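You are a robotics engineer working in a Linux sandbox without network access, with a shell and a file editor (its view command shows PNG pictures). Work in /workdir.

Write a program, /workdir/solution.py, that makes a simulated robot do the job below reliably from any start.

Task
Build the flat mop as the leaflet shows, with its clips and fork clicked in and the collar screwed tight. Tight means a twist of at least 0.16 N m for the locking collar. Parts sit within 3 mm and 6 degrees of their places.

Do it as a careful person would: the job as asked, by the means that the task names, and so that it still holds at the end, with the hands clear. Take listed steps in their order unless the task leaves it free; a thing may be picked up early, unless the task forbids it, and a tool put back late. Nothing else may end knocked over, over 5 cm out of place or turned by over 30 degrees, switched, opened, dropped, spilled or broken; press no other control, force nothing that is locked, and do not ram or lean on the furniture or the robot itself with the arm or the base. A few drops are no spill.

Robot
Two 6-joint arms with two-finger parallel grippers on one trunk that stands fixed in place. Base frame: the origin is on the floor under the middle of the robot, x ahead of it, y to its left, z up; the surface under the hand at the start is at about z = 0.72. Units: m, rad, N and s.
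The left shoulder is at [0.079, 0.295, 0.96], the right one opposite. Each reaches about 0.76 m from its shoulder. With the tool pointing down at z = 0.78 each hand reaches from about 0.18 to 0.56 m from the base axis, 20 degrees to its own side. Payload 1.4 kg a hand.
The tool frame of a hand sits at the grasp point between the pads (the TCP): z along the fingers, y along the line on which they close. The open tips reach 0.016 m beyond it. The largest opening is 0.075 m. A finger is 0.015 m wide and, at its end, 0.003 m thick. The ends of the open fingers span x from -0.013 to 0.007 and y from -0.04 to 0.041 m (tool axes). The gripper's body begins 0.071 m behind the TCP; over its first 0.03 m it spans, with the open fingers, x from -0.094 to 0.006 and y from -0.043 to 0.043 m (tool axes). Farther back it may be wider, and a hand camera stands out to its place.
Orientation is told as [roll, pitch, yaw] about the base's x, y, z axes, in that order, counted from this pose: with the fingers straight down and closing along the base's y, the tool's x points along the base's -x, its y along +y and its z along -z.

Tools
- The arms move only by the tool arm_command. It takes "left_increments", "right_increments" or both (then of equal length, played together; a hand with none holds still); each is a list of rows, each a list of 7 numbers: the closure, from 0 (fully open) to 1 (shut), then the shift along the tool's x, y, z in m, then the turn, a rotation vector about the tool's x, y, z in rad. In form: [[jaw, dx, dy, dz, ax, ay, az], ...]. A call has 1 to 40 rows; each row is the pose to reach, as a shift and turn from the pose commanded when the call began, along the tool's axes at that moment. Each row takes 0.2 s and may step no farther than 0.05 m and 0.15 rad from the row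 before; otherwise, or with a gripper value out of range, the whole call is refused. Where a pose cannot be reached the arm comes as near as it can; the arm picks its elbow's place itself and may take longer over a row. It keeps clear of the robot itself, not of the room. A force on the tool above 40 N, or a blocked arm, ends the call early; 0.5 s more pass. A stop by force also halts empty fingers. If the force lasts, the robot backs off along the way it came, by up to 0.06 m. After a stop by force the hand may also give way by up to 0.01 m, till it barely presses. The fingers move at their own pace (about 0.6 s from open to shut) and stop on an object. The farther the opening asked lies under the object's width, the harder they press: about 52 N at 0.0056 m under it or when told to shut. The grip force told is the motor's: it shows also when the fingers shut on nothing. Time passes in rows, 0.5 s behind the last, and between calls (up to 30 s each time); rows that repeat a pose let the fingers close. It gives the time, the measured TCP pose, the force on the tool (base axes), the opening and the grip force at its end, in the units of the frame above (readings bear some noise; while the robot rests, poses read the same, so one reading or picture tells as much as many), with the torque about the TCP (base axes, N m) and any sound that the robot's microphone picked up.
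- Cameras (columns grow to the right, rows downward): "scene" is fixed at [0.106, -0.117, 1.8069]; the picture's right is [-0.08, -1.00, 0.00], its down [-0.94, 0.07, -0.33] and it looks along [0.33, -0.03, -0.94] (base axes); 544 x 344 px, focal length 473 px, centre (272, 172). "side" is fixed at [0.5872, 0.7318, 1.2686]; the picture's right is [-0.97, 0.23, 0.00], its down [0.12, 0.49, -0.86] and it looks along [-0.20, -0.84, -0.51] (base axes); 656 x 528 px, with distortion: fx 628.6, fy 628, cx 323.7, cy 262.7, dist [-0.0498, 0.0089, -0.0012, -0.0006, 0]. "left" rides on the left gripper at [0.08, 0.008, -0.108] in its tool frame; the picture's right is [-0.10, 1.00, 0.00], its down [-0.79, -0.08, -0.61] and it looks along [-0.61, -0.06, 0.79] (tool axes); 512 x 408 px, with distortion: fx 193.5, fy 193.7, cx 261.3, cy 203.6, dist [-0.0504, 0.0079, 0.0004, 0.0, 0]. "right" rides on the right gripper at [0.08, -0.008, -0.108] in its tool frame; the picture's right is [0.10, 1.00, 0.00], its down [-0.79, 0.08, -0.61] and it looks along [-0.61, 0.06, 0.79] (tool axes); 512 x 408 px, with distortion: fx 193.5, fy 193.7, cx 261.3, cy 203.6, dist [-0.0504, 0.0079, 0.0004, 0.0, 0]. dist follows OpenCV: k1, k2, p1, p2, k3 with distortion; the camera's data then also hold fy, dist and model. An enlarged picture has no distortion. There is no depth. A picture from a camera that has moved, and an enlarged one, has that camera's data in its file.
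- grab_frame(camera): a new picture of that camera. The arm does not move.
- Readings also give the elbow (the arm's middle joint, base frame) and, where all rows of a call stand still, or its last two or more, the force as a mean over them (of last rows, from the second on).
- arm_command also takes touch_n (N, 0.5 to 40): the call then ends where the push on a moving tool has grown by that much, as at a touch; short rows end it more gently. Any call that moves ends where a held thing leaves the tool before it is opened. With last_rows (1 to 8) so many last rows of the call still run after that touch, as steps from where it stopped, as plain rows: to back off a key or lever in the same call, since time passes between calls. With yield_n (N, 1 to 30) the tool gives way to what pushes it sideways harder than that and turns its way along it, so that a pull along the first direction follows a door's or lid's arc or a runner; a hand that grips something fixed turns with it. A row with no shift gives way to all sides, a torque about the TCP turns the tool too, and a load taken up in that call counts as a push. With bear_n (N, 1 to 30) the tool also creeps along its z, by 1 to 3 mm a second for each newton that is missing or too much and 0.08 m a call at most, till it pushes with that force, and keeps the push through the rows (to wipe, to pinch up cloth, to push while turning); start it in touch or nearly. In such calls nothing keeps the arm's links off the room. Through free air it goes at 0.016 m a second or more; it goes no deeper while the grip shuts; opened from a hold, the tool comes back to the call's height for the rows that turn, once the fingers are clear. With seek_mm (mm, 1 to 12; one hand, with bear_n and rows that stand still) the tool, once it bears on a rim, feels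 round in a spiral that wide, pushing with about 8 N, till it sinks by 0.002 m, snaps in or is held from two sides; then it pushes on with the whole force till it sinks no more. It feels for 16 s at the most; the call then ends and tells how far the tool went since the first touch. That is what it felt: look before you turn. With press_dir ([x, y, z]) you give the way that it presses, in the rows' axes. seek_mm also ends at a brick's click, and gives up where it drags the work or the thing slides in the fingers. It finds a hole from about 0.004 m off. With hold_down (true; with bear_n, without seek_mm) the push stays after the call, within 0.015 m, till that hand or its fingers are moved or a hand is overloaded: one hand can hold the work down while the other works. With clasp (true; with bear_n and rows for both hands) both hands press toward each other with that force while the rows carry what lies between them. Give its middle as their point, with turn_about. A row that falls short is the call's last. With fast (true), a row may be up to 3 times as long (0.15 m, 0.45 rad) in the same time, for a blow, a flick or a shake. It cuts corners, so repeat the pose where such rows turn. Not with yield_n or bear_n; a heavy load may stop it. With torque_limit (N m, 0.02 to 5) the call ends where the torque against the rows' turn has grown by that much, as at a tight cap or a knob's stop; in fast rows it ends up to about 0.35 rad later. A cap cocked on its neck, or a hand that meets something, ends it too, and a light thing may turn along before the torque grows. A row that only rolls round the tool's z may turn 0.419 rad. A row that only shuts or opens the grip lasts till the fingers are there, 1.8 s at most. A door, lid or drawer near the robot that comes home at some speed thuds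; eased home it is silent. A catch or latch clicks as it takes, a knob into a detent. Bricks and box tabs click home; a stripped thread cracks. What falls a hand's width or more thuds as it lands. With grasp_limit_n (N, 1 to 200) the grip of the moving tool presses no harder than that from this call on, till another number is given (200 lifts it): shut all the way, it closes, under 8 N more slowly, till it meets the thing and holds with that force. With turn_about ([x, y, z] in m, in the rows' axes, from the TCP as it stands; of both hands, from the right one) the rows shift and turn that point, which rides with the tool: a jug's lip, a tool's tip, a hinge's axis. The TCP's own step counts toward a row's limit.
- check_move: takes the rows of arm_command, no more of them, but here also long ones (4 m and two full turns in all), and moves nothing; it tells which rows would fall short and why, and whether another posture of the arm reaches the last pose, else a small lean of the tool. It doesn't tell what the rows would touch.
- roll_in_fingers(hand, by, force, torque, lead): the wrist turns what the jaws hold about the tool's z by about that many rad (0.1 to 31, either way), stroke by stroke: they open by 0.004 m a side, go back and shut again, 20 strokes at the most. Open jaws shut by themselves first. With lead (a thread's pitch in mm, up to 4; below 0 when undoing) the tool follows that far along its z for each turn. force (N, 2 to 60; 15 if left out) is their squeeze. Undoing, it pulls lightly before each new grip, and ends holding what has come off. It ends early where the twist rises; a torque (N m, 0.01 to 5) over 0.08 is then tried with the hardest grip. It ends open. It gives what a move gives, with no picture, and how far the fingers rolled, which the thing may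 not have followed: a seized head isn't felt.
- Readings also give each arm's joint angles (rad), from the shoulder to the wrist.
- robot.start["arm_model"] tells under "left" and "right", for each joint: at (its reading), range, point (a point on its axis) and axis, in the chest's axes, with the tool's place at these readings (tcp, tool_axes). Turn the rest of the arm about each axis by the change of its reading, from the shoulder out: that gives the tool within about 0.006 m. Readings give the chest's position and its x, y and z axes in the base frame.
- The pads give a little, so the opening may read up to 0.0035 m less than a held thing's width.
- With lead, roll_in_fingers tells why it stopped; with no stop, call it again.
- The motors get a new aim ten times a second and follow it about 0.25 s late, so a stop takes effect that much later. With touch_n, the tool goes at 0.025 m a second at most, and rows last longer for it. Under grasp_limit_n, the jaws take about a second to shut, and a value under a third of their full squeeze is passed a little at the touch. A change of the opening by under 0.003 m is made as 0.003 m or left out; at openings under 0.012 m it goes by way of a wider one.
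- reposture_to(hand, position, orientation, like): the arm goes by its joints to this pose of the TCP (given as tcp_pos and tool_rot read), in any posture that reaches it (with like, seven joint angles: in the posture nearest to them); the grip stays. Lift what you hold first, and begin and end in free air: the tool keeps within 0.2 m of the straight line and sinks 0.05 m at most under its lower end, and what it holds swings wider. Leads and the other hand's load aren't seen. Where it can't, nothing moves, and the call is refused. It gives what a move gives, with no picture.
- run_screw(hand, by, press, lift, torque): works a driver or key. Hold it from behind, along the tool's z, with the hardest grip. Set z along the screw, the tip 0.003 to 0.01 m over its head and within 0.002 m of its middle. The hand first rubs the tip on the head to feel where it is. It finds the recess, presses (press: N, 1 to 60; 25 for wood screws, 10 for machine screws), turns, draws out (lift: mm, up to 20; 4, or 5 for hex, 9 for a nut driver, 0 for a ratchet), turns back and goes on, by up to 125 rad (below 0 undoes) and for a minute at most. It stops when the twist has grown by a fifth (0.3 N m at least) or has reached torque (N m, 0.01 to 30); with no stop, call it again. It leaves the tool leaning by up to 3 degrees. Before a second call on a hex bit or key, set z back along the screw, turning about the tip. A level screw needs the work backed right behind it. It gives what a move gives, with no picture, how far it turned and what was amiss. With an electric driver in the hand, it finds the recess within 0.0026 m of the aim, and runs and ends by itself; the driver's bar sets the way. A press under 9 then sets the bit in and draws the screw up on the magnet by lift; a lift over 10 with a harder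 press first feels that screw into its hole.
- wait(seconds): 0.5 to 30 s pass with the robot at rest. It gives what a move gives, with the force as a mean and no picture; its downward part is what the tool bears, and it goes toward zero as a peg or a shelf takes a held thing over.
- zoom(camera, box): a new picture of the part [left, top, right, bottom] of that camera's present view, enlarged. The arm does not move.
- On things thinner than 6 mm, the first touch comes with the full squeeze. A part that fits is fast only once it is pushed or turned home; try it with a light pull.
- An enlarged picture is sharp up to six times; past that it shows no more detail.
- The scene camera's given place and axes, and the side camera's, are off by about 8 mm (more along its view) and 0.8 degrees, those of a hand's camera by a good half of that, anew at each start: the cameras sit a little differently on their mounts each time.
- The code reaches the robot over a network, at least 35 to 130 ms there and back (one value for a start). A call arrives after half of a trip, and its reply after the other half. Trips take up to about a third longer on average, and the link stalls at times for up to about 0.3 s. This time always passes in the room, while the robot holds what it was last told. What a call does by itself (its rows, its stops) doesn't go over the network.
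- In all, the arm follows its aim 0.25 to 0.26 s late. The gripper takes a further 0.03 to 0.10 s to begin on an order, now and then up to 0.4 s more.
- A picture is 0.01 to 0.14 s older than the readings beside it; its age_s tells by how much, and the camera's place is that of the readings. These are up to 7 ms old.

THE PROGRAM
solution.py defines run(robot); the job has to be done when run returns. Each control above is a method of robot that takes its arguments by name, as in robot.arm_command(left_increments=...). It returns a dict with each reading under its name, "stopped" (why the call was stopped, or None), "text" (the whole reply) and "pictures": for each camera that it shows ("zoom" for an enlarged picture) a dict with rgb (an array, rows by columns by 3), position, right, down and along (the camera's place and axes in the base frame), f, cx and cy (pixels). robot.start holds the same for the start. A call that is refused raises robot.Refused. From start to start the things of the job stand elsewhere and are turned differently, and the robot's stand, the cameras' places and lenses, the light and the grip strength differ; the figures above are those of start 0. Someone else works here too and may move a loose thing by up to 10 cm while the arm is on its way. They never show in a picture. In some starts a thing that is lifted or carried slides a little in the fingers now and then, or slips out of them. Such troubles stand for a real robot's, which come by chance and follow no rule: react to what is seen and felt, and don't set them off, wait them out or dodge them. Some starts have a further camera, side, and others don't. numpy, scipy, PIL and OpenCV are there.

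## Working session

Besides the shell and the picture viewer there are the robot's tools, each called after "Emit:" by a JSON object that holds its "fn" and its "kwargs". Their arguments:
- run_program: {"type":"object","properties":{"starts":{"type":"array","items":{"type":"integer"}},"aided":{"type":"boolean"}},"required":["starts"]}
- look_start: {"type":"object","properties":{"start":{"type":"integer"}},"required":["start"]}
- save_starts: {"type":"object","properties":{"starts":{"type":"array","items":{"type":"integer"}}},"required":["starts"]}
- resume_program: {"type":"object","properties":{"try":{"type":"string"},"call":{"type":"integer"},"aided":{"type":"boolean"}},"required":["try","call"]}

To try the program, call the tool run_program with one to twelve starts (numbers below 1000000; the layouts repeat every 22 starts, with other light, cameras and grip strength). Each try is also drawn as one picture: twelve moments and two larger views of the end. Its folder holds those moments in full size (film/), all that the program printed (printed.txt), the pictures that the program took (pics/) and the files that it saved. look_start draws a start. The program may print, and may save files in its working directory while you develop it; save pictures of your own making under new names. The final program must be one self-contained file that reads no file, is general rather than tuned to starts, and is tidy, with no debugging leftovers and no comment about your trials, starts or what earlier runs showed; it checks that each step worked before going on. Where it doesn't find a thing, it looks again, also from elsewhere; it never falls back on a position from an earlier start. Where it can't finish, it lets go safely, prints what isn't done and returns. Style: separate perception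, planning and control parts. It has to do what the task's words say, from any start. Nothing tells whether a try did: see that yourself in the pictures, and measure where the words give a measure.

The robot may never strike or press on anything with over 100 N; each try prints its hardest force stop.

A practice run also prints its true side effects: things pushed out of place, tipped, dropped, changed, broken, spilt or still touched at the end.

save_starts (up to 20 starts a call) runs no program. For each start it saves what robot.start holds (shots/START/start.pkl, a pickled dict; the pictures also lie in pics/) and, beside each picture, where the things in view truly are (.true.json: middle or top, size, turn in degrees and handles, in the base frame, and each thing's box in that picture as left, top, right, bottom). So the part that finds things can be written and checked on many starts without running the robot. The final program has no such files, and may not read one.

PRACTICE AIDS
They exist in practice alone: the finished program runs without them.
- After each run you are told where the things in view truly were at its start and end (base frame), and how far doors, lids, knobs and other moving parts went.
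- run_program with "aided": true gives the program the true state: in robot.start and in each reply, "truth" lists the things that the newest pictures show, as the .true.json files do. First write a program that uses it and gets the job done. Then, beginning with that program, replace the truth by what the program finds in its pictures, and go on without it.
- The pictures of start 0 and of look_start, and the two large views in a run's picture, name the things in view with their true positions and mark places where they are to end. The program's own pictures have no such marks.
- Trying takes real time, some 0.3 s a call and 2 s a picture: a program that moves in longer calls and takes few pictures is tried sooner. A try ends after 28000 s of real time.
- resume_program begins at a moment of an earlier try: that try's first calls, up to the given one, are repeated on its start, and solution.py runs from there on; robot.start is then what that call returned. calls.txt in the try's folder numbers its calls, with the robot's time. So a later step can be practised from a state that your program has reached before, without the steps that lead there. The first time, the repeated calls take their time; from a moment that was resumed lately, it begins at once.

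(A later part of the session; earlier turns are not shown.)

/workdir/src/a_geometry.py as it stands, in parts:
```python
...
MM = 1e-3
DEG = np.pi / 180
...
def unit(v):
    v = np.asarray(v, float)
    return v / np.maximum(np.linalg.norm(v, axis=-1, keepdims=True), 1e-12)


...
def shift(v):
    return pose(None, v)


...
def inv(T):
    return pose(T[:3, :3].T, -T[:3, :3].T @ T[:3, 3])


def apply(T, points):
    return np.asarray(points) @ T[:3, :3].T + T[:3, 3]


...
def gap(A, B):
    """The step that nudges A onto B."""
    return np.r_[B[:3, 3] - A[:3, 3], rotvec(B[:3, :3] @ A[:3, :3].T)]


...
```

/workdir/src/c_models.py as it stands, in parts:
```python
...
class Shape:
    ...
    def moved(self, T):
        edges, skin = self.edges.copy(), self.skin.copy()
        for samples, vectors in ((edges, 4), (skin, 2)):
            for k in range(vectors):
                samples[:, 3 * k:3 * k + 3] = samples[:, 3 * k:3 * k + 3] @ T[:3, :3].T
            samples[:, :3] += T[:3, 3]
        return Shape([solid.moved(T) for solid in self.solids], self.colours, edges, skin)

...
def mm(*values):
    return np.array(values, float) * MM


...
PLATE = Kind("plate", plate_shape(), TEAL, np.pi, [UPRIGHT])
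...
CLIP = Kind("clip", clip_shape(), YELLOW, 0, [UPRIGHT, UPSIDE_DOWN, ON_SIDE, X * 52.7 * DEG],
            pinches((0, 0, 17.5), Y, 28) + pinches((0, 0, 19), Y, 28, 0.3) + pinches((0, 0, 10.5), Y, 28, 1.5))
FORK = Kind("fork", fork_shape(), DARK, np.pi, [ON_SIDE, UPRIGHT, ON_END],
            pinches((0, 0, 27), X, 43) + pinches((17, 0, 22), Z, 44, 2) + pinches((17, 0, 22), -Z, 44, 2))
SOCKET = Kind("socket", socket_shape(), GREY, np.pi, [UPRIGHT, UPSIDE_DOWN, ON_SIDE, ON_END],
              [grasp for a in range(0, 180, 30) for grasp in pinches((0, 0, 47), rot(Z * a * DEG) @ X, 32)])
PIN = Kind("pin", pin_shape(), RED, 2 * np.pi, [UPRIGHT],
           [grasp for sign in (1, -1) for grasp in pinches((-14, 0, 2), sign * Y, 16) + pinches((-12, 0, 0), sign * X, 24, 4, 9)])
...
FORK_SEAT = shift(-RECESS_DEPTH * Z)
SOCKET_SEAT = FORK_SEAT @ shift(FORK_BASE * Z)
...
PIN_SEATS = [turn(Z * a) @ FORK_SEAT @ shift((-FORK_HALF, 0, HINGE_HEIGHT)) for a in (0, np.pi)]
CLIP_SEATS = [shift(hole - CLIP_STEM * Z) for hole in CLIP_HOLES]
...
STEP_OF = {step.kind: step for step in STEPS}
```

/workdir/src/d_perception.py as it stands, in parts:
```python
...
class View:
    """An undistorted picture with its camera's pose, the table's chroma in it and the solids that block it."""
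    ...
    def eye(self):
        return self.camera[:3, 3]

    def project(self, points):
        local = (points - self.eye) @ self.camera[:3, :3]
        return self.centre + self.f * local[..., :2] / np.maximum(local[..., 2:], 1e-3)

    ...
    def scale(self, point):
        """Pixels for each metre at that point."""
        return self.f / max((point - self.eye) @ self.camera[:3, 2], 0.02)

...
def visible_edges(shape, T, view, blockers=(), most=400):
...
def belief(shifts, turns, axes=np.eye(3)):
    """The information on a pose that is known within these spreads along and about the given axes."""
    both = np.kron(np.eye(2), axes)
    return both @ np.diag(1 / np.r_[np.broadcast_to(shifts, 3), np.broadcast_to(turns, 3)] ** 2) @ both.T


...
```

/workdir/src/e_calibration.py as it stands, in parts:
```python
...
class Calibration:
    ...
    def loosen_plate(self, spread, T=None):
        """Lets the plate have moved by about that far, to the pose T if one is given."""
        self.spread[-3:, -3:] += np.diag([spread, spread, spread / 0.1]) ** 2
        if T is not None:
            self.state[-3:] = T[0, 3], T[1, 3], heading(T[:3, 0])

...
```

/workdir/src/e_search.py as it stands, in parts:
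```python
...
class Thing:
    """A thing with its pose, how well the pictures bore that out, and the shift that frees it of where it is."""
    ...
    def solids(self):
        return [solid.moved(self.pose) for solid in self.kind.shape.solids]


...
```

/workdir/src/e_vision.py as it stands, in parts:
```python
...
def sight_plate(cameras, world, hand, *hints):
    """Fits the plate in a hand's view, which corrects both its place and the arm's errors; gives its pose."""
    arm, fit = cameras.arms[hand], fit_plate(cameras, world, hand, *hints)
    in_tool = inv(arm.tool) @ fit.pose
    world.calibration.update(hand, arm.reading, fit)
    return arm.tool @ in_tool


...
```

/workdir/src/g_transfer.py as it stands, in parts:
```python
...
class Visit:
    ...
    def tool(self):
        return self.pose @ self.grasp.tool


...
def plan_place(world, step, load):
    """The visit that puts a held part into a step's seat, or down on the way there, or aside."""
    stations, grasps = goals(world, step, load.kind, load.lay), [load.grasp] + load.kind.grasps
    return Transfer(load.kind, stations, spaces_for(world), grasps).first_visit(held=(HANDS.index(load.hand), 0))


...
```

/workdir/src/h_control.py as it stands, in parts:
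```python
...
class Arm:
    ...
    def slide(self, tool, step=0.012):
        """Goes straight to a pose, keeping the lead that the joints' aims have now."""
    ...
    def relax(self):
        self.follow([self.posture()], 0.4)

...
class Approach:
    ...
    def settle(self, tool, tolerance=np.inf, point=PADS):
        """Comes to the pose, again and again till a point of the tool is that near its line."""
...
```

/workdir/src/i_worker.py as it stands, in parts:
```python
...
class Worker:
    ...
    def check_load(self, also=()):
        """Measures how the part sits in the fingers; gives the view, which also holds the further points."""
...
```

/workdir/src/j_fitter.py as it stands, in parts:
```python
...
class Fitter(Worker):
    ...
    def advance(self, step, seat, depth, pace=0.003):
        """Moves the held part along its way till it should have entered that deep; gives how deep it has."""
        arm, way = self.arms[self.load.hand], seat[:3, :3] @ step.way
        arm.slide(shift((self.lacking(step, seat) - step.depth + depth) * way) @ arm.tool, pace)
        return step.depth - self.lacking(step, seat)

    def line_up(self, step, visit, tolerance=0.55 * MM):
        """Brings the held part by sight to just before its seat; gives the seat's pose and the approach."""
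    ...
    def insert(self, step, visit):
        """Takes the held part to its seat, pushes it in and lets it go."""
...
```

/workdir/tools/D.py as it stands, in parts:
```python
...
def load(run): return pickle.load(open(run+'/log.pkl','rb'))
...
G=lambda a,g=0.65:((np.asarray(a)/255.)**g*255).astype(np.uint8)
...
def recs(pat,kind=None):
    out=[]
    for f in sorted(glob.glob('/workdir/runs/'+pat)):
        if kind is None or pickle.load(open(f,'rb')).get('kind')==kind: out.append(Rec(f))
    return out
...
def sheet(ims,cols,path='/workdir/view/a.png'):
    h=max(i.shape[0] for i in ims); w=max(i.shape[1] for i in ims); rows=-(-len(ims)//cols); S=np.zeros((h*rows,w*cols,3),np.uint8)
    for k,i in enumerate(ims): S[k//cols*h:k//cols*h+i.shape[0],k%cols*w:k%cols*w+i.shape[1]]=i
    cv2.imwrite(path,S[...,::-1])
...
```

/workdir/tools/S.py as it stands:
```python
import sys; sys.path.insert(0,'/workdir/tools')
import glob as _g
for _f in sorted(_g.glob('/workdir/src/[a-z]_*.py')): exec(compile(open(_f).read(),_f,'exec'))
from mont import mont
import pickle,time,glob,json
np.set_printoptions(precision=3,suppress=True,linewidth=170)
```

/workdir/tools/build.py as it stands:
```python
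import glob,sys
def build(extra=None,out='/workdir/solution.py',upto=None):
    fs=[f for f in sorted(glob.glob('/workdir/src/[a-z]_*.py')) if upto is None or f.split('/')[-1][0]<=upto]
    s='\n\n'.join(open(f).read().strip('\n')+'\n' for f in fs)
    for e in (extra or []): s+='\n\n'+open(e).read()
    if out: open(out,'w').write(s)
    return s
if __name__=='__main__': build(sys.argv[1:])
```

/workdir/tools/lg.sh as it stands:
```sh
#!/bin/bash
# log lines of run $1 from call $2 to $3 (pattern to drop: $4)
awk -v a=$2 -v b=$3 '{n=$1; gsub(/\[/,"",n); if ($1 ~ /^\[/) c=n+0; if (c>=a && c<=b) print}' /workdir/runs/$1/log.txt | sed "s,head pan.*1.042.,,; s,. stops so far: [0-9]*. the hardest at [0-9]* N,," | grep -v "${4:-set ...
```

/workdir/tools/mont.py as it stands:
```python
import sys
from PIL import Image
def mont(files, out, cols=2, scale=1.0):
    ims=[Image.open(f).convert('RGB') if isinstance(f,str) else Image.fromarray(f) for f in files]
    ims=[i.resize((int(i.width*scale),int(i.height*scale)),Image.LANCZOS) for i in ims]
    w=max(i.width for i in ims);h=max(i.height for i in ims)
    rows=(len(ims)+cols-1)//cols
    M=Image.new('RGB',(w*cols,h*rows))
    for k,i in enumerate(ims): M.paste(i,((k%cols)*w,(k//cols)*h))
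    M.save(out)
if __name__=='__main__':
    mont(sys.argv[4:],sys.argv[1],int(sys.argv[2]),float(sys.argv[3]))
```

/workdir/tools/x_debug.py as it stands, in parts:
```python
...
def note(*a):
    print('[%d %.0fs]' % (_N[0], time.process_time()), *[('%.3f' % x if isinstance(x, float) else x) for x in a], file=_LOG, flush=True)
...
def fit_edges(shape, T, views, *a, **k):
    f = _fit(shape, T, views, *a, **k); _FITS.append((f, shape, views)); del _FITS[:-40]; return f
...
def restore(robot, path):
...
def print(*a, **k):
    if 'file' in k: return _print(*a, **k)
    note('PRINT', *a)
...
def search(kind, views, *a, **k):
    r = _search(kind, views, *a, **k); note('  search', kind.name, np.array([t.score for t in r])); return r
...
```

View /workdir/view/a.png

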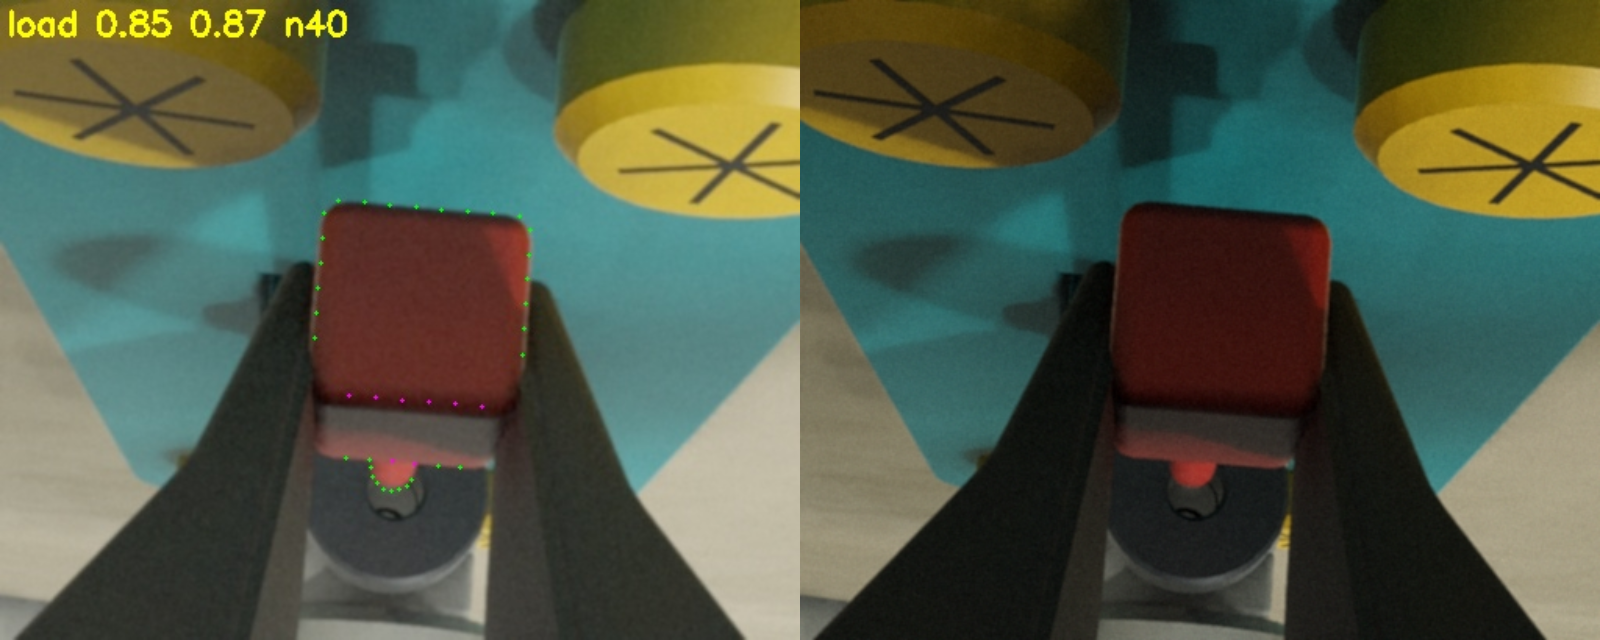

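```bash
cd /workdir; python - <<'E'
import cv2, numpy as np
a=[cv2.imread('/workdir/runs/028_start10/'+n) for n in ('fit_417_plate.jpg','fit_416_load.jpg')]
cv2.imwrite('/workdir/view/a.png', np.hstack([cv2.resize(x[260:410,170:340],None,fx=4.5,fy=4.5,interpolation=cv2.INTER_CUBIC) for x in a]))
E
tools/lg.sh 028_start10 408 423
```

```text
[408] GRIP 53.8 15.100
[411] slid? 0.808 0.780 [0.26 0.12 -0.64] 1.365
[411] load 0.89 0.85 n40 [-0.39 0.11 0.51 0.07 0.84 0.13] err [-8.5 2.4 -0.2] true [0.377, -0.197, 0.76] yaw -150.0 tilt 1
[412] plate 0.72 0.91 n203 err [-10.1 2. -0.2] true [0.435, -0.162, 0.729] yaw 30.0 tilt 0 yaw 29.6
[412] line 0 [-5.85 -2.67 -2.14] [-0.14 -0.62 0.39]
[416] slid? 0.786 0.771 [0.2 0.17 4.04] 18.202
[416] load 0.85 0.87 n40 [-0.26 0.17 0.3 0.09 0.84 0.11] err [-8.7 2.7 0.6] true [0.381, -0.193, 0.761] yaw -150.0 tilt 1
[417] plate 0.62 0.84 n195 err [-9.7 2.1 -0.2] true [0.435, -0.162, 0.729] yaw 30.0 tilt 0 yaw 29.6
[417] line 1 [-0.69 -0.42 -0.17] [0.24 -0.23 0.03]
[422] EXP 200 dz 0 entered 2.2 of 6 off [6.9 0.09 -0.41] F [6.16 0.54 -3.9] pi [0.387, -0.19, 0.761] t1 pl [0.435, -0.162, 0.729] t0
[423] EXP 200 dz 0 entered 15.3 of 15 off [20.02 -0.59 -0.1] F [4.82 -0.19 -4.1] pi [0.398, -0.184, 0.762] t2 pl [0.447, -0.157, 0.729] t0
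```

View /workdir/view/a.png

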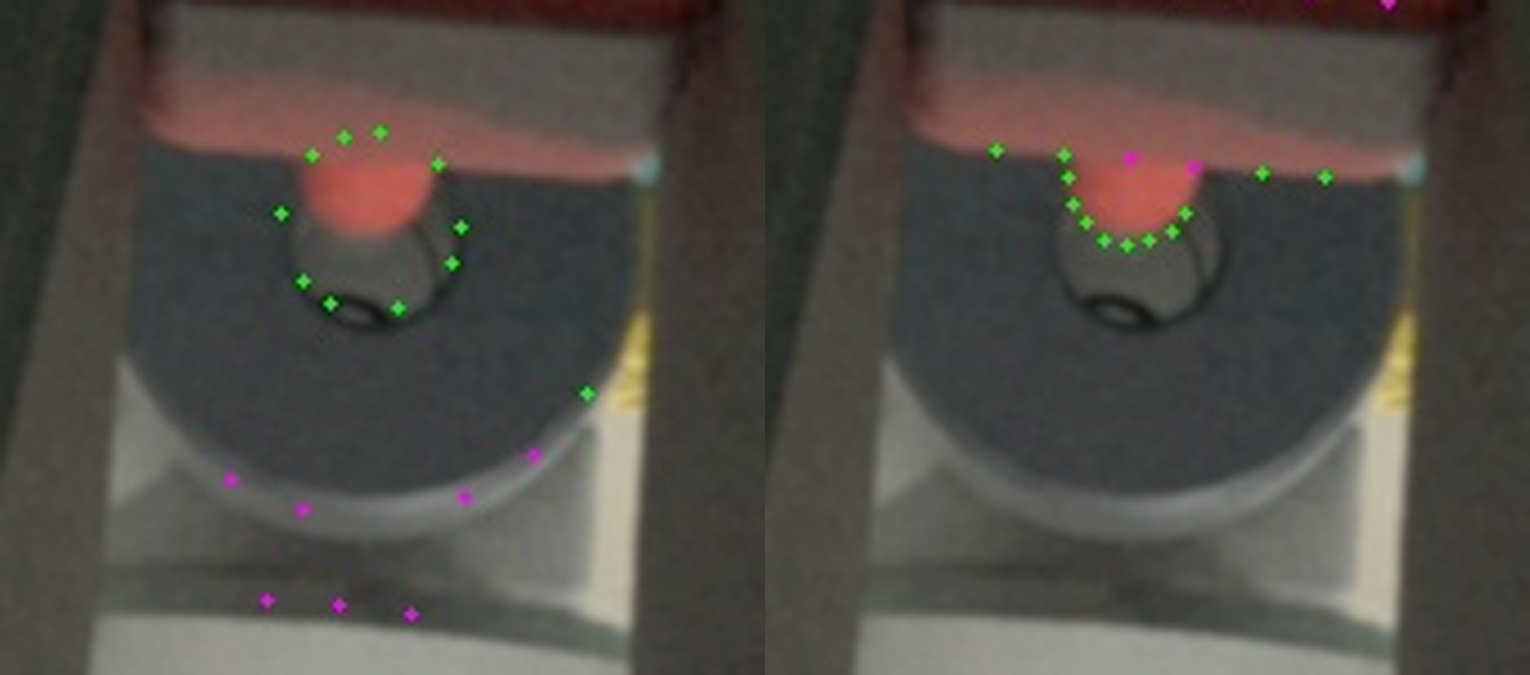

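```bash
cd /workdir; cat > /tmp/a.py <<'E'
from D import *
ims=[]
for run,n in (('025_start3',344),('025_start5',347),('025_start6',516),('026_start2',414),('027_start7',419),('027_start8',396)):
    r=recs('%s/rec/%03d_load.pkl'%(run,n-1))[0]; v=r.view
    tip=apply(r.tool@r.result,mm(46,0,0)); uv=v.project(tip); s=v.scale(tip)
    a=cv2.imread('/workdir/runs/%s/fit_%03d_plate.jpg'%(run,n))[...,::-1]
    k=20000/s; M=np.array([[k,0,260-k*uv[0]],[0,k,260-k*uv[1]]])
    im=cv2.warpAffine(a,M,(520,520),flags=cv2.INTER_CUBIC)
    e=visible_edges(PIN.shape,r.tool@r.result,v)
    for p in e.uv: cv2.circle(im,tuple(int(x) for x in M@np.r_[p,1]),2,(0,0,255),-1)
    d=unit(apply(inv(r.tool@r.result),v.eye)-mm(46,0,0))
    cv2.putText(im,'%s %s'%(run,d.round(2)),(4,20),0,0.6,(255,255,0),2); ims.append(im)
sheet(ims,3)
E
tools/py /tmp/a.py
```

```text
(no output)
```

View /workdir/view/a.png

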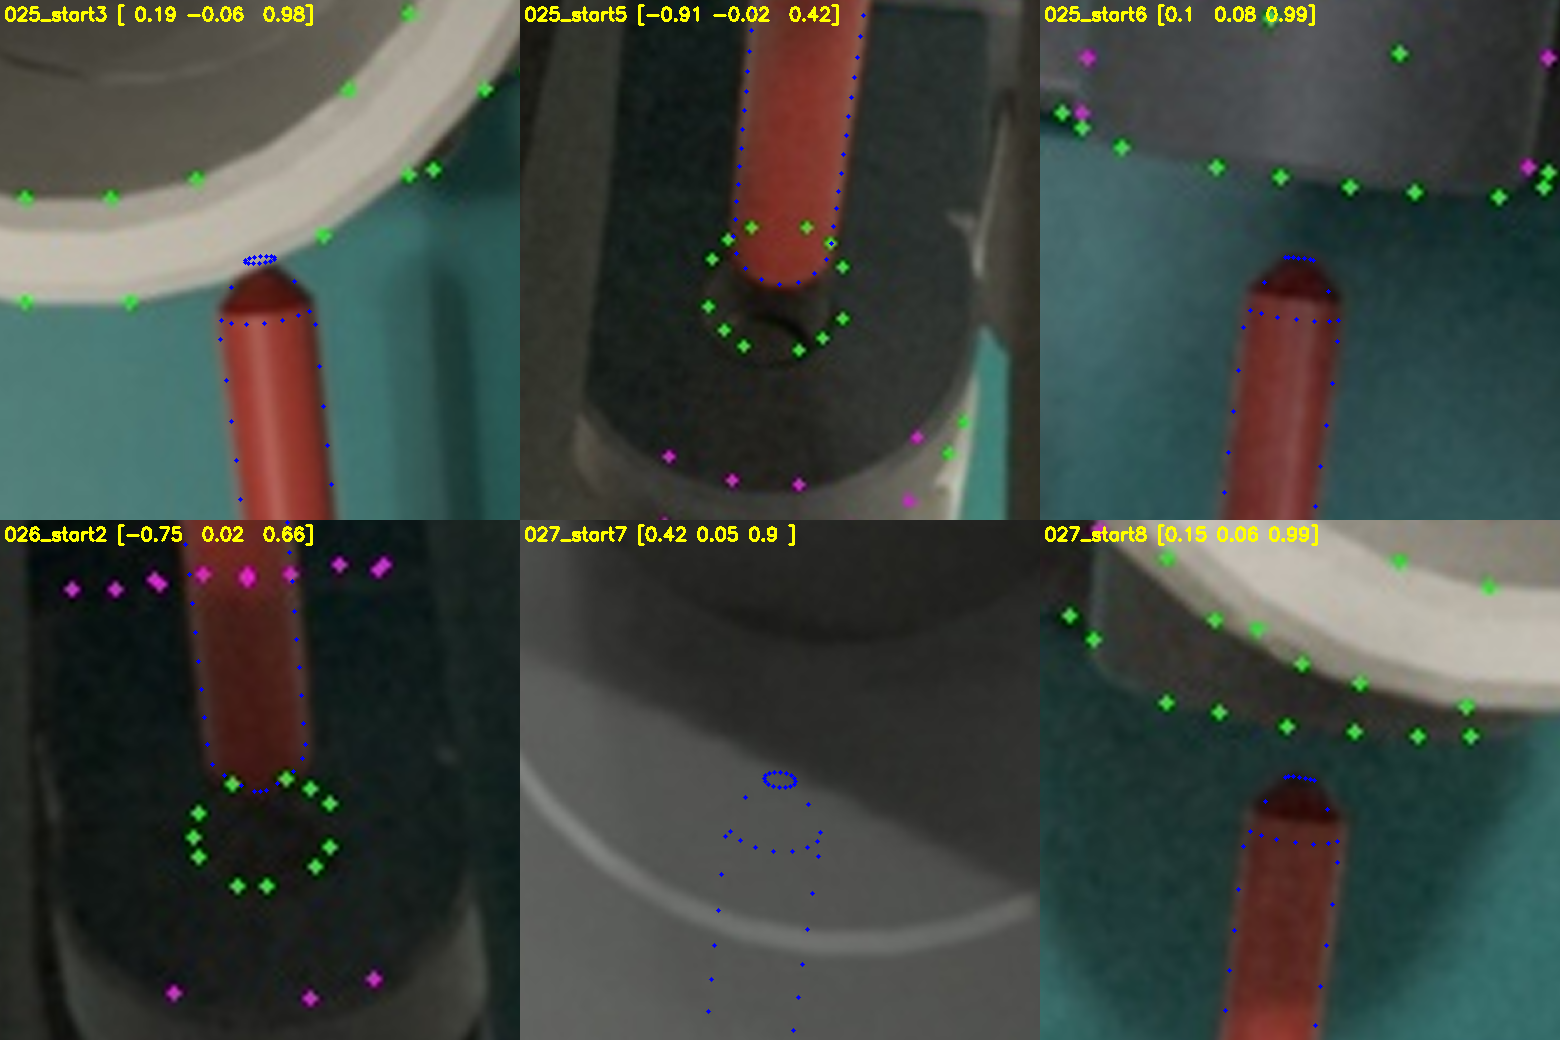

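```bash
cd /workdir; cat > /tmp/a.py <<'E'
from D import *
import re,collections
S_=collections.defaultdict(list)
for f in sorted(glob.glob('/workdir/runs/02[5-7]_*/log.txt')):
    for l in open(f):
        m=re.search(r'SEATED (\w+) \[([^\]]*)\] ([\d.]+)',l)
        if m and float(m[3])>0.45:
            v=np.array(m[2].split(),float)
            if abs(v[:3]).max()<4: S_[m[1]].append(v)
for k,v in S_.items(): v=np.array(v); print(k,len(v),v.mean(0).round(2),v.std(0).round(2))
E
tools/py /tmp/a.py; python -c "
import json;d=json.load(open('/workdir/runs/028_start10/pics/467_zoom.json'));print(d)"; cat tools/S.py tools/py; cat runs/028_start10/calls.txt | sed -n 462,470p | cut -c1-200
```

```text
clip 48 [-0.02 -0.04  0.62  0.06  0.01  0.  ] [0.24 0.19 0.44 0.48 0.42 0.04]
fork 11 [-0.04 -0.57  0.33 -0.56 -0.03  0.08] [0.09 0.54 0.55 0.53 0.11 0.5 ]
socket 10 [ 0.14 -0.19  0.15 -0.02 -0.3  -0.06] [0.53 0.63 0.52 0.35 0.43 0.85]
pin 9 [-0.66 -0.17 -0.96  2.47 -0.66  0.3 ] [0.75 0.27 0.43 4.25 0.51 0.4 ]
tube 4 [ 0.07 -0.12  0.7  -0.3   0.05  0.  ] [0.42 0.15 0.09 0.22 0.11 0.  ]
collar 1 [ 0.16  0.08 -0.84 -0.08  0.16  0.25] [0. 0. 0. 0. 0. 0.]
{'position': [0.2461, -0.2786, 0.8029], 'right': [-0.5999, 0.7841, -0.1586], 'down': [-0.0192, 0.1841, 0.9827], 'along': [0.7998, 0.5926, -0.0953], 'f': 406.6, 'cx': 261.2, 'cy': 351.6, 'age_s': 0.026}
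import sys; sys.path.insert(0,'/workdir/tools')
import glob as _g
for _f in sorted(_g.glob('/workdir/src/[a-z]_*.py')): exec(compile(open(_f).read(),_f,'exec'))
from mont import mont
import pickle,time,glob,json
np.set_printoptions(precision=3,suppress=True,linewidth=170)
#!/bin/bash
OMP_NUM_THREADS=1 OPENBLAS_NUM_THREADS=1 PYTHONPATH=$PYTHONPATH:/workdir/tools exec python "$@"
462 836.0 s zoom
463 836.3 s zoom
```

```bash
cd /workdir; for r in 025_start3 025_start5 026_start2 027_start7; do echo $r $(ls runs/$r/pics | wc -l) $(grep -c zoom runs/$r/calls.txt); done; ls runs/025_start5/pics | tr '\n' ' ' | cut -c1-600; du -sh runs; df -h /workdir | tail -1
```

```text
025_start3 430 211
025_start5 482 237
026_start2 540 266
027_start7 402 197
000_left.json 000_left.png 000_right.json 000_right.png 000_scene.json 000_scene.png 000_side.json 000_side.png 004_zoom.json 004_zoom.png 005_zoom.json 005_zoom.png 006_zoom.json 006_zoom.png 007_zoom.json 007_zoom.png 008_zoom.json 008_zoom.png 009_zoom.json 009_zoom.png 010_zoom.json 010_zoom.png 011_zoom.json 011_zoom.png 012_zoom.json 012_zoom.png 013_zoom.json 013_zoom.png 014_zoom.json 014_zoom.png 015_zoom.json 015_zoom.png 016_zoom.json 016_zoom.png 017_zoom.json 017_zoom.png 018_zoom.json 018_zoom.png 021_zoom.json 021_zoom.png 024_zoom.json 024_zoom.png 026_zoom.json 026_zoom.png 02
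2.2G	runs
/dev/vda        252G  3.7G   78G   5% /
```

```bash
cd /workdir; cat >> tools/D.py <<'E'
_IDX={}
def nextview(r,k=1):
    """the k-th zoom after a record's view, from the same place"""
    run=os.path.dirname(os.path.dirname(r.file))
    if run not in _IDX: _IDX[run]=[(f,json.load(open(f))) for f in sorted(glob.glob(run+'/pics/*_zoom.json'),key=lambda f:int(os.path.basename(f).split('_')[0]))]
    L=_IDX[run]; v=r.view
    for i,(f,j) in enumerate(L):
        if abs(j['f']-v.f)<0.2 and abs(j['cx']-.5-v.centre[0])<0.2 and abs(j['cy']-.5-v.centre[1])<0.2 and np.array_equal(cv2.imread(f[:-4]+'png')[...,::-1],v.rgb):
            f,j=L[i+k]; rgb=cv2.imread(f[:-4]+'png')[...,::-1].copy(); w=View(rgb,v.camera,j['f'],(j['cx']-.5,j['cy']-.5),v.table_chroma,v.blockers); w.rgb=rgb; return w
E
cat > /tmp/a.py <<'E'
from D import *
out=[]
for run,n in (('025_start3',344),('025_start5',347),('025_start6',516),('026_start2',414),('027_start7',419),('027_start8',396),('028_start10',417),('027_start10',414)):
    r=recs('%s/rec/%03d_load.pkl'%(run,n-1))[0]; v=r.view; w=nextview(r)
    pin=r.tool@r.result; T=pin@shift(mm(50,0,0))@inv(PIN_SEATS[0]); bl=Thing(PIN,pin).solids
    parts=[(CLIP,s) for s in CLIP_SEATS]+[(FORK,FORK_SEAT),(SOCKET,SOCKET_SEAT)]
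    asm=sum((k.shape.moved(s) for k,s in parts),PLATE.shape)
    f=fit_edges(asm,T,[w,v],belief(.01,.05),4*MM,bl); T=f.pose
    print(run,'elev %.0f'%np.degrees(np.arcsin(unit(v.eye-T[:3,3])[2])),'asm %.2f'%f.score, 'tip',(apply(inv(T@PIN_SEATS[0])@pin,mm(46,0,0))*1000).round(1))
    def rel(name,shape,others,prior,about):
        g=fit_edges(shape,T,[w,v],prior,2*MM,bl+[s.moved(T) for s in others]); d=(apply(inv(T)@g.pose,about)-about)*1000
        print('   %-6s %.2f n%d'%(name,g.score,g.count),d.round(2),(gap(np.eye(4),inv(T)@g.pose)[3:]/DEG).round(2))
    hole=PIN_SEATS[0][:3,3]
    rel('plate',PLATE.shape,[s for k,x in parts for s in k.shape.moved(x).solids],belief(.01,.05),hole)
    rel('fork',FORK.shape.moved(FORK_SEAT),SOCKET.shape.moved(SOCKET_SEAT).solids+[s for k,x in parts[:4] for s in k.shape.moved(x).solids],belief(1*MM,.002),hole)
E
tools/py /tmp/a.py
```

```text
025_start3 elev 87 asm 0.86 tip [-3.9 -0.3  0.2]
   plate  0.98 n172 [-0.05  0.2  -0.22] [-0.26 -0.07  0.03]
   fork   0.00 n0 [-0.  0. -0.] [0. 0. 0.]
025_start5 elev 28 asm 0.68 tip [-3.2  0.2 -0.1]
   plate  0.93 n151 [-0.14 -0.17 -0.21] [ 0.26 -0.4  -0.08]
   fork   0.77 n58 [ 0.33 -0.08  0.46] [-0.  0. -0.]
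025_start6 elev 84 asm 0.69 tip [-4.2  0.2 -0.4]
   plate  0.89 n158 [-0.64  0.82 -0.52] [-1.24 -0.1   0.09]
   fork   0.89 n54 [0.19 0.73 0.33] [0.01 0.01 0.  ]
026_start2 elev 42 asm 0.59 tip [-3.9  0.1 -0.1]
   plate  0.87 n133 [-0.24 -0.   -0.46] [0.08 0.18 0.09]
   fork   0.32 n64 [ 0.56 -0.36  0.5 ] [0. 0. 0.]
027_start7 elev 81 asm 0.73 tip [-4.7 -0.5  0.2]
   plate  0.97 n118 [-0.66 -0.17 -0.44] [ 0.25 -0.11 -0.07]
   fork   0.00 n0 [ 0.  0. -0.] [0. 0. 0.]
027_start8 elev 86 asm 0.81 tip [-3.8  0.   0. ]
   plate  0.98 n161 [-0.9   0.21 -0.13] [-0.33 -0.48 -0.01]
   fork   0.75 n22 [-0.06  0.22  0.06] [ 0.   -0.01 -0.  ]
028_start10 elev 15 asm 0.57 tip [-4.7 -0.4 -0.2]
   plate  0.91 n180 [ 0.05  0.01 -0.02] [-0.02 -0.08 -0.02]
   fork   0.39 n44 [-0.18  0.24 -0.38] [-0.01 -0.   -0.  ]
027_start10 elev 16 asm 0.62 tip [-3.9 -0.3  0.5]
   plate  0.91 n183 [-0.2   0.03 -0.08] [-0.04 -0.22 -0.04]
   fork   0.29 n44 [-0.16  0.26 -0.29] [-0. -0.  0.]
```

```bash
cd /workdir; cat > /tmp/a.py <<'E'
from D import *
ims=[]
for run,n in (('028_start10',417),('026_start2',414)):
    r=recs('%s/rec/%03d_load.pkl'%(run,n-1))[0]; v=r.view; w=nextview(r)
    pin=r.tool@r.result; T=pin@shift(mm(50,0,0))@inv(PIN_SEATS[0]); bl=Thing(PIN,pin).solids
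    parts=[(CLIP,s) for s in CLIP_SEATS]+[(FORK,FORK_SEAT),(SOCKET,SOCKET_SEAT)]
    asm=sum((k.shape.moved(s) for k,s in parts),PLATE.shape)
    T=fit_edges(asm,T,[w,v],belief(.01,.05),4*MM,bl).pose
    T=fit_edges(PLATE.shape,T,[w,v],belief(.01,.05),2*MM,bl+asm.solids[2:]and bl+[s.moved(T) for s in asm.solids[2:]]).pose
    for u in (w,v):
        im=cv2.resize(G(u.rgb,0.55),None,fx=1.6,fy=1.6,interpolation=cv2.INTER_CUBIC); e=visible_edges(asm,T,u,bl,most=1500)
        for p,q in zip((e.uv+.5)*1.6-.5,e.weight): cv2.circle(im,(int(round(p[0])),int(round(p[1]))),1,(0,255,0) if q==1 else (255,0,255),-1)
        ims.append(im)
sheet(ims,2)
E
tools/py /tmp/a.py
```

```text
(no output)
```

View /workdir/view/a.png

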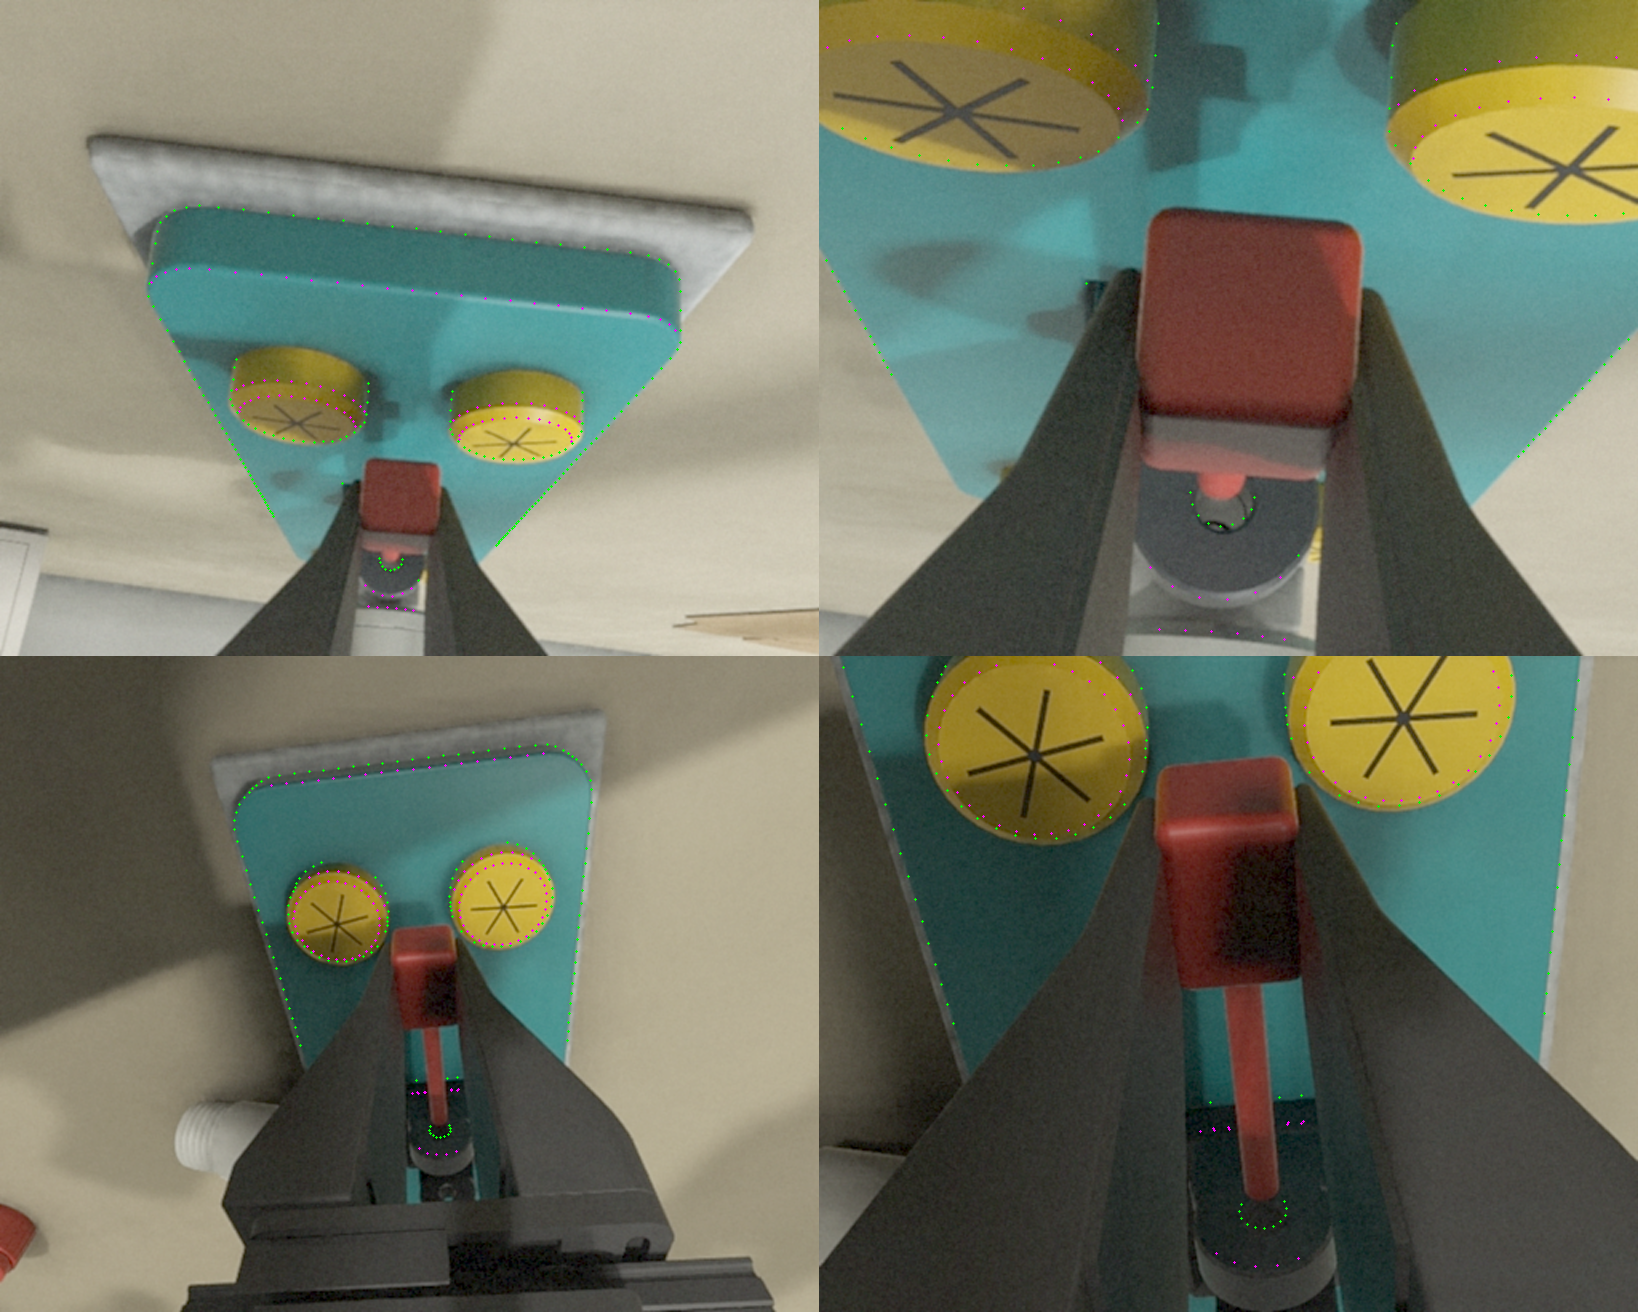

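```bash
cd /workdir; cat > tools/x_pin.py <<'E'
import sys
@guarded
def run(robot):
    t = robot.start['time']
    import glob
    ck = [c for c in ('027_start10/ck_407', '027_start7/ck_403', '027_start8/ck_390') if os.path.exists('/workdir/runs/%s.pkl' % c)]
    import gzip
    here = np.array(robot.start['right_tcp_pos'] + robot.start['left_tcp_pos'] if isinstance(robot.start['right_tcp_pos'], list) else np.r_[robot.start['right_tcp_pos'], robot.start['left_tcp_pos']])
    far = lambda c: (lambda d: np.linalg.norm(np.r_[d['aim']['right'][:3, 3], d['aim']['left'][:3, 3]] - here))(pickle.load(gzip.open('/workdir/runs/%s.pkl' % c)))
    w = restore(robot, '/workdir/runs/%s.pkl' % min(ck, key=far))
    step = STEP_OF[PIN]; visit = plan_place(w.world, step, w.load); arm = w.arms[visit.hand]
    tip = mm(46, 0, 0)
    def seen():
        close = w.check_load(); w.world.calibration.loosen_plate(2 * MM)
        plate = sight_plate(w.cameras, w.world, arm.hand, 0.01, [close], w.load)
        return apply(inv(plate @ visit.station.seat) @ arm.tool @ w.load.pose, tip) * 1000
    for dy, dz in ((0, .7), (0, 1.4), (0, 2.1), (0, 0), (0, -.7), (0, -1.4), (0, 2.8), (.8, .7), (-.8, .7), (1.6, .7), (-1.6, .7)):
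        visit = plan_place(w.world, step, w.load)
        seat, approach = w.line_up(step, visit)
        approach.settle(seat @ shift(mm(-50, dy, dz)) @ inv(w.load.pose), 0.25 * MM, apply(w.load.pose, tip))
        s0 = arm.tool; at = lambda: apply(inv(seat) @ arm.tool @ w.load.pose, tip) * 1000
        a = at(); w.advance(step, seat, 6 * MM); b = at(); F = arm.push @ seat[:3, :3]
        note('EXP', (dy, dz), 'from', a, 'to', b, 'F', F, 'seen', seen())
        arm.relax(); arm.slide(shift(-0.006 * approach.way) @ s0, 0.004)
E
grep -n "CHECKPOINT" runs/027_start8/log.txt | tr '\n' ' ' | cut -c1-900; head -3 runs/027_start7/calls.txt; sed -n 400,405p runs/027_start7/calls.txt; python tools/build.py tools/x_debug.py tools/x_pin.py
```

```text
36:[52 8s] CHECKPOINT step 0 48:[62 12s] CHECKPOINT holding 70:[80 13s] CHECKPOINT step 1 82:[91 15s] CHECKPOINT holding 107:[113 16s] CHECKPOINT step 2 119:[126 18s] CHECKPOINT trouble 139:[139 29s] CHECKPOINT step 2 150:[148 31s] CHECKPOINT holding 174:[169 32s] CHECKPOINT step 3 208:[204 40s] CHECKPOINT holding 242:[236 42s] CHECKPOINT step 4 272:[268 47s] CHECKPOINT holding 313:[303 49s] CHECKPOINT step 5 329:[319 51s] CHECKPOINT holding 367:[351 53s] CHECKPOINT step 6 399:[387 60s] CHECKPOINT holding 440:[437 63s] CHECKPOINT step 7 451:[448 65s] CHECKPOINT holding 489:[481 67s] CHECKPOINT step 8 519:[518 71s] CHECKPOINT trouble 536:[571 75s] CHECKPOINT step 8 543:[578 77s] CHECKPOINT trouble 560:[628 80s] CHECKPOINT step 8 567:[634 82s] CHECKPOINT trouble 583:[684 85s] CHECKPOINT step 8 586:[684 85s] CHECKPOINT trouble 602:[733 88s] CHECKPOINT step 8 605:[733 88s] CHECKPOINT trouble
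1 2.8 s arm_command
2 5.4 s arm_command
3 5.5 s zoom
400 716.8 s arm_command
401 717.9 s arm_command
402 719.7 s arm_command
403 719.7 s zoom
404 724.7 s arm_command
405 727.3 s arm_command
```

```bash
cd /workdir; sed -i 's/027_start8\/ck_390/027_start8\/ck_387/' tools/x_pin.py; python tools/build.py tools/x_debug.py tools/x_pin.py; cd /tmp && python -c "
import sys; sys.path.insert(0,'/workdir'); import solution"
```

```text
(no output)
```

Emit:
{"fn": "resume_program", "kwargs": {"try": "027_start10", "call": 407, "aided": true}}

```text
start 10: the program ran to its end; ended at 779 s after 47 calls; force stops 0; side effects: fm pin is still touched; picture: runs/029_start10/film.png
truly, at the start (base frame, m): mop plate middle [0.434, -0.162, 0.729], turned 30.0 degrees; handle socket middle [0.457, -0.32, 0.759], turned 105.0 degrees; pivot pin middle [0.716, -0.194, 0.728], turned 158.0 degrees; handle tube middle [0.549, -0.399, 0.834], turned -110.0 degrees; cloth clip middle [0.499, 0.085, 0.73], turned -88.0 degrees; cloth clip middle [0.441, 0.045, 0.73], turned -83.0 degrees; cloth clip middle [0.621, -0.092, 0.73], turned 168.0 degrees; cloth clip middle [0.72, 0.083, 0.73], turned 35.0 degrees; swivel fork middle [0.356, 0.121, 0.736], turned 83.0 degrees; locking collar middle [0.31, -0.406, 0.733], turned 99.0 degrees; handle stand middle [0.549, -0.399, 0.745], turned -110.0 degrees; brown card box lid flap middle [0.533, 0.275, 0.721], turned to 0.0 degrees (shut 90.0, open 0.0); brown card box right lid wing middle [0.432, 0.371, 0.721], turned to 0.0 degrees (shut 90.0, open 0.0)
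truly, at the end (base frame, m): mop plate middle [0.435, -0.162, 0.729], turned 30.0 degrees; handle socket middle [0.435, -0.162, 0.783], turned 30.0 degrees; pivot pin middle [0.379, -0.196, 0.783], turned -150.0 degrees; handle tube middle [0.549, -0.399, 0.834], turned -110.0 degrees; cloth clip middle [0.341, -0.189, 0.739], turned 82.0 degrees; cloth clip middle [0.529, -0.134, 0.739], turned 103.0 degrees; cloth clip middle [0.506, -0.094, 0.739], turned 70.0 degrees; cloth clip middle [0.364, -0.229, 0.739], turned -8.0 degrees; swivel fork middle [0.435, -0.162, 0.751], turned 29.0 degrees; locking collar middle [0.31, -0.406, 0.733], turned 99.0 degrees; handle stand middle [0.549, -0.399, 0.745], turned -110.0 degrees; brown card box right lid wing middle [0.432, 0.371, 0.721], turned to 0.0 degrees (shut 90.0, open 0.0); brown card box right back ear middle [0.422, 0.478, 0.721], turned to 0.0 degrees (shut 90.0, open 0.0); brown card box right side middle [0.422, 0.587, 0.721], turned to 0.0 degrees (shut 90.0, open 0.0); brown card box lid middle [0.533, 0.374, 0.721], turned to 0.0 degrees (shut 90.0, open 0.0); brown card box lid flap middle [0.533, 0.275, 0.721], turned to 0.0 degrees (shut 90.0, open 0.0)
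truly, parts that move: brown card box lid flap turns from 90 (shut) to 0 (open) degrees: 0 at the start, 0 to 0 on the way, 0 at the end; brown card box right lid wing turns from 90 (shut) to 0 (open) degrees: 0 at the start, 0 to 0 on the way, 0 at the end; brown card box right back ear turns from 90 (shut) to 0 (open) degrees: 0 at the start, 0 to 0 on the way, 0 at the end; brown card box right side turns from 90 (shut) to 0 (open) degrees: 0 at the start, 0 to 0 on the way, 0 at the end; brown card box lid turns from 90 (shut) to 0 (open) degrees: 0 at the start, 0 to 0 on the way, 0 at the end
ended: Trouble('no way to the seat was found')
```

Emit:
{"fn": "resume_program", "kwargs": {"try": "027_start8", "call": 387, "aided": true}}

```text
start 8: the program ran to its end; ended at 993 s after 224 calls; force stops 0; side effects: fm pin is still touched; picture: runs/030_start8/film.png
truly, at the start (base frame, m): mop plate middle [0.458, -0.11, 0.729], turned -90.0 degrees; handle socket middle [0.581, 0.0, 0.759], turned -130.0 degrees; pivot pin middle [0.658, -0.214, 0.728], turned -69.0 degrees; handle tube middle [0.444, -0.36, 0.834], turned -91.0 degrees; cloth clip middle [0.45, 0.165, 0.73], turned -40.0 degrees; cloth clip middle [0.363, 0.098, 0.73], turned 134.0 degrees; cloth clip middle [0.436, 0.078, 0.73], turned 141.0 degrees; cloth clip middle [0.36, -0.254, 0.73], turned 141.0 degrees; swivel fork middle [0.651, 0.039, 0.736], turned -74.0 degrees; locking collar middle [0.574, -0.237, 0.733], turned 83.0 degrees; brown card box right back ear middle [0.422, 0.478, 0.721], turned to 0.0 degrees (shut 90.0, open 0.0); brown card box right lid wing middle [0.432, 0.371, 0.721], turned to 0.0 degrees (shut 90.0, open 0.0); brown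 card box right side middle [0.422, 0.587, 0.721], turned to 0.0 degrees (shut 90.0, open 0.0); handle stand middle [0.444, -0.36, 0.745], turned -91.0 degrees; brown card box back wall middle [0.533, 0.478, 0.721], turned to -0.0 degrees (shut 90.0, open 0.0); brown card box lid middle [0.533, 0.374, 0.721], turned to 0.0 degrees (shut 90.0, open 0.0)
truly, at the end (base frame, m): mop plate middle [0.459, -0.111, 0.729], turned -90.0 degrees; handle socket middle [0.459, -0.111, 0.783], turned -92.0 degrees; pivot pin middle [0.46, -0.174, 0.761], turned -90.0 degrees; handle tube middle [0.444, -0.36, 0.834], turned -91.0 degrees; cloth clip middle [0.482, -0.206, 0.739], turned 16.0 degrees; cloth clip middle [0.482, -0.016, 0.739], turned -6.0 degrees; cloth clip middle [0.436, -0.016, 0.739], turned -19.0 degrees; cloth clip middle [0.436, -0.206, 0.739], turned 138.0 degrees; swivel fork middle [0.459, -0.111, 0.751], turned 91.0 degrees; locking collar middle [0.574, -0.237, 0.733], turned 83.0 degrees; handle stand middle [0.444, -0.36, 0.745], turned -91.0 degrees; brown card box right lid wing middle [0.432, 0.371, 0.721], turned to 0.0 degrees (shut 90.0, open 0.0); brown card box right back ear middle [0.422, 0.478, 0.721], turned to 0.0 degrees (shut 90.0, open 0.0); brown card box right side middle [0.422, 0.587, 0.721], turned to 0.0 degrees (shut 90.0, open 0.0); brown card box lid middle [0.533, 0.374, 0.721], turned to 0.0 degrees (shut 90.0, open 0.0); brown card box lid flap middle [0.533, 0.275, 0.721], turned to 0.0 degrees (shut 90.0, open 0.0)
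truly, parts that move: brown card box right back ear turns from 90 (shut) to 0 (open) degrees: 0 at the start, 0 to 0 on the way, 0 at the end; brown card box right lid wing turns from 90 (shut) to 0 (open) degrees: 0 at the start, 0 to 0 on the way, 0 at the end; brown card box right side turns from 90 (shut) to 0 (open) degrees: 0 at the start, 0 to 0 on the way, 0 at the end; brown card box back wall turns from 90 (shut) to 0 (open) degrees: -0 at the start, -0 to -0 on the way, -0 at the end; brown card box lid turns from 90 (shut) to 0 (open) degrees: 0 at the start, 0 to 0 on the way, 0 at the end; brown card box lid flap turns from 90 (shut) to 0 (open) degrees: 0 at the start, 0 to 0 on the way, 0 at the end; brown card box left lid wing turns from 90 (shut) to 0 (open) degrees: 0 at the start, 0 to 0 on the way, 0 at the end; brown card box left back ear turns from 90 (shut) to 0 (open) degrees: 0 at the start, 0 to 0 on the way, 0 at the end
```

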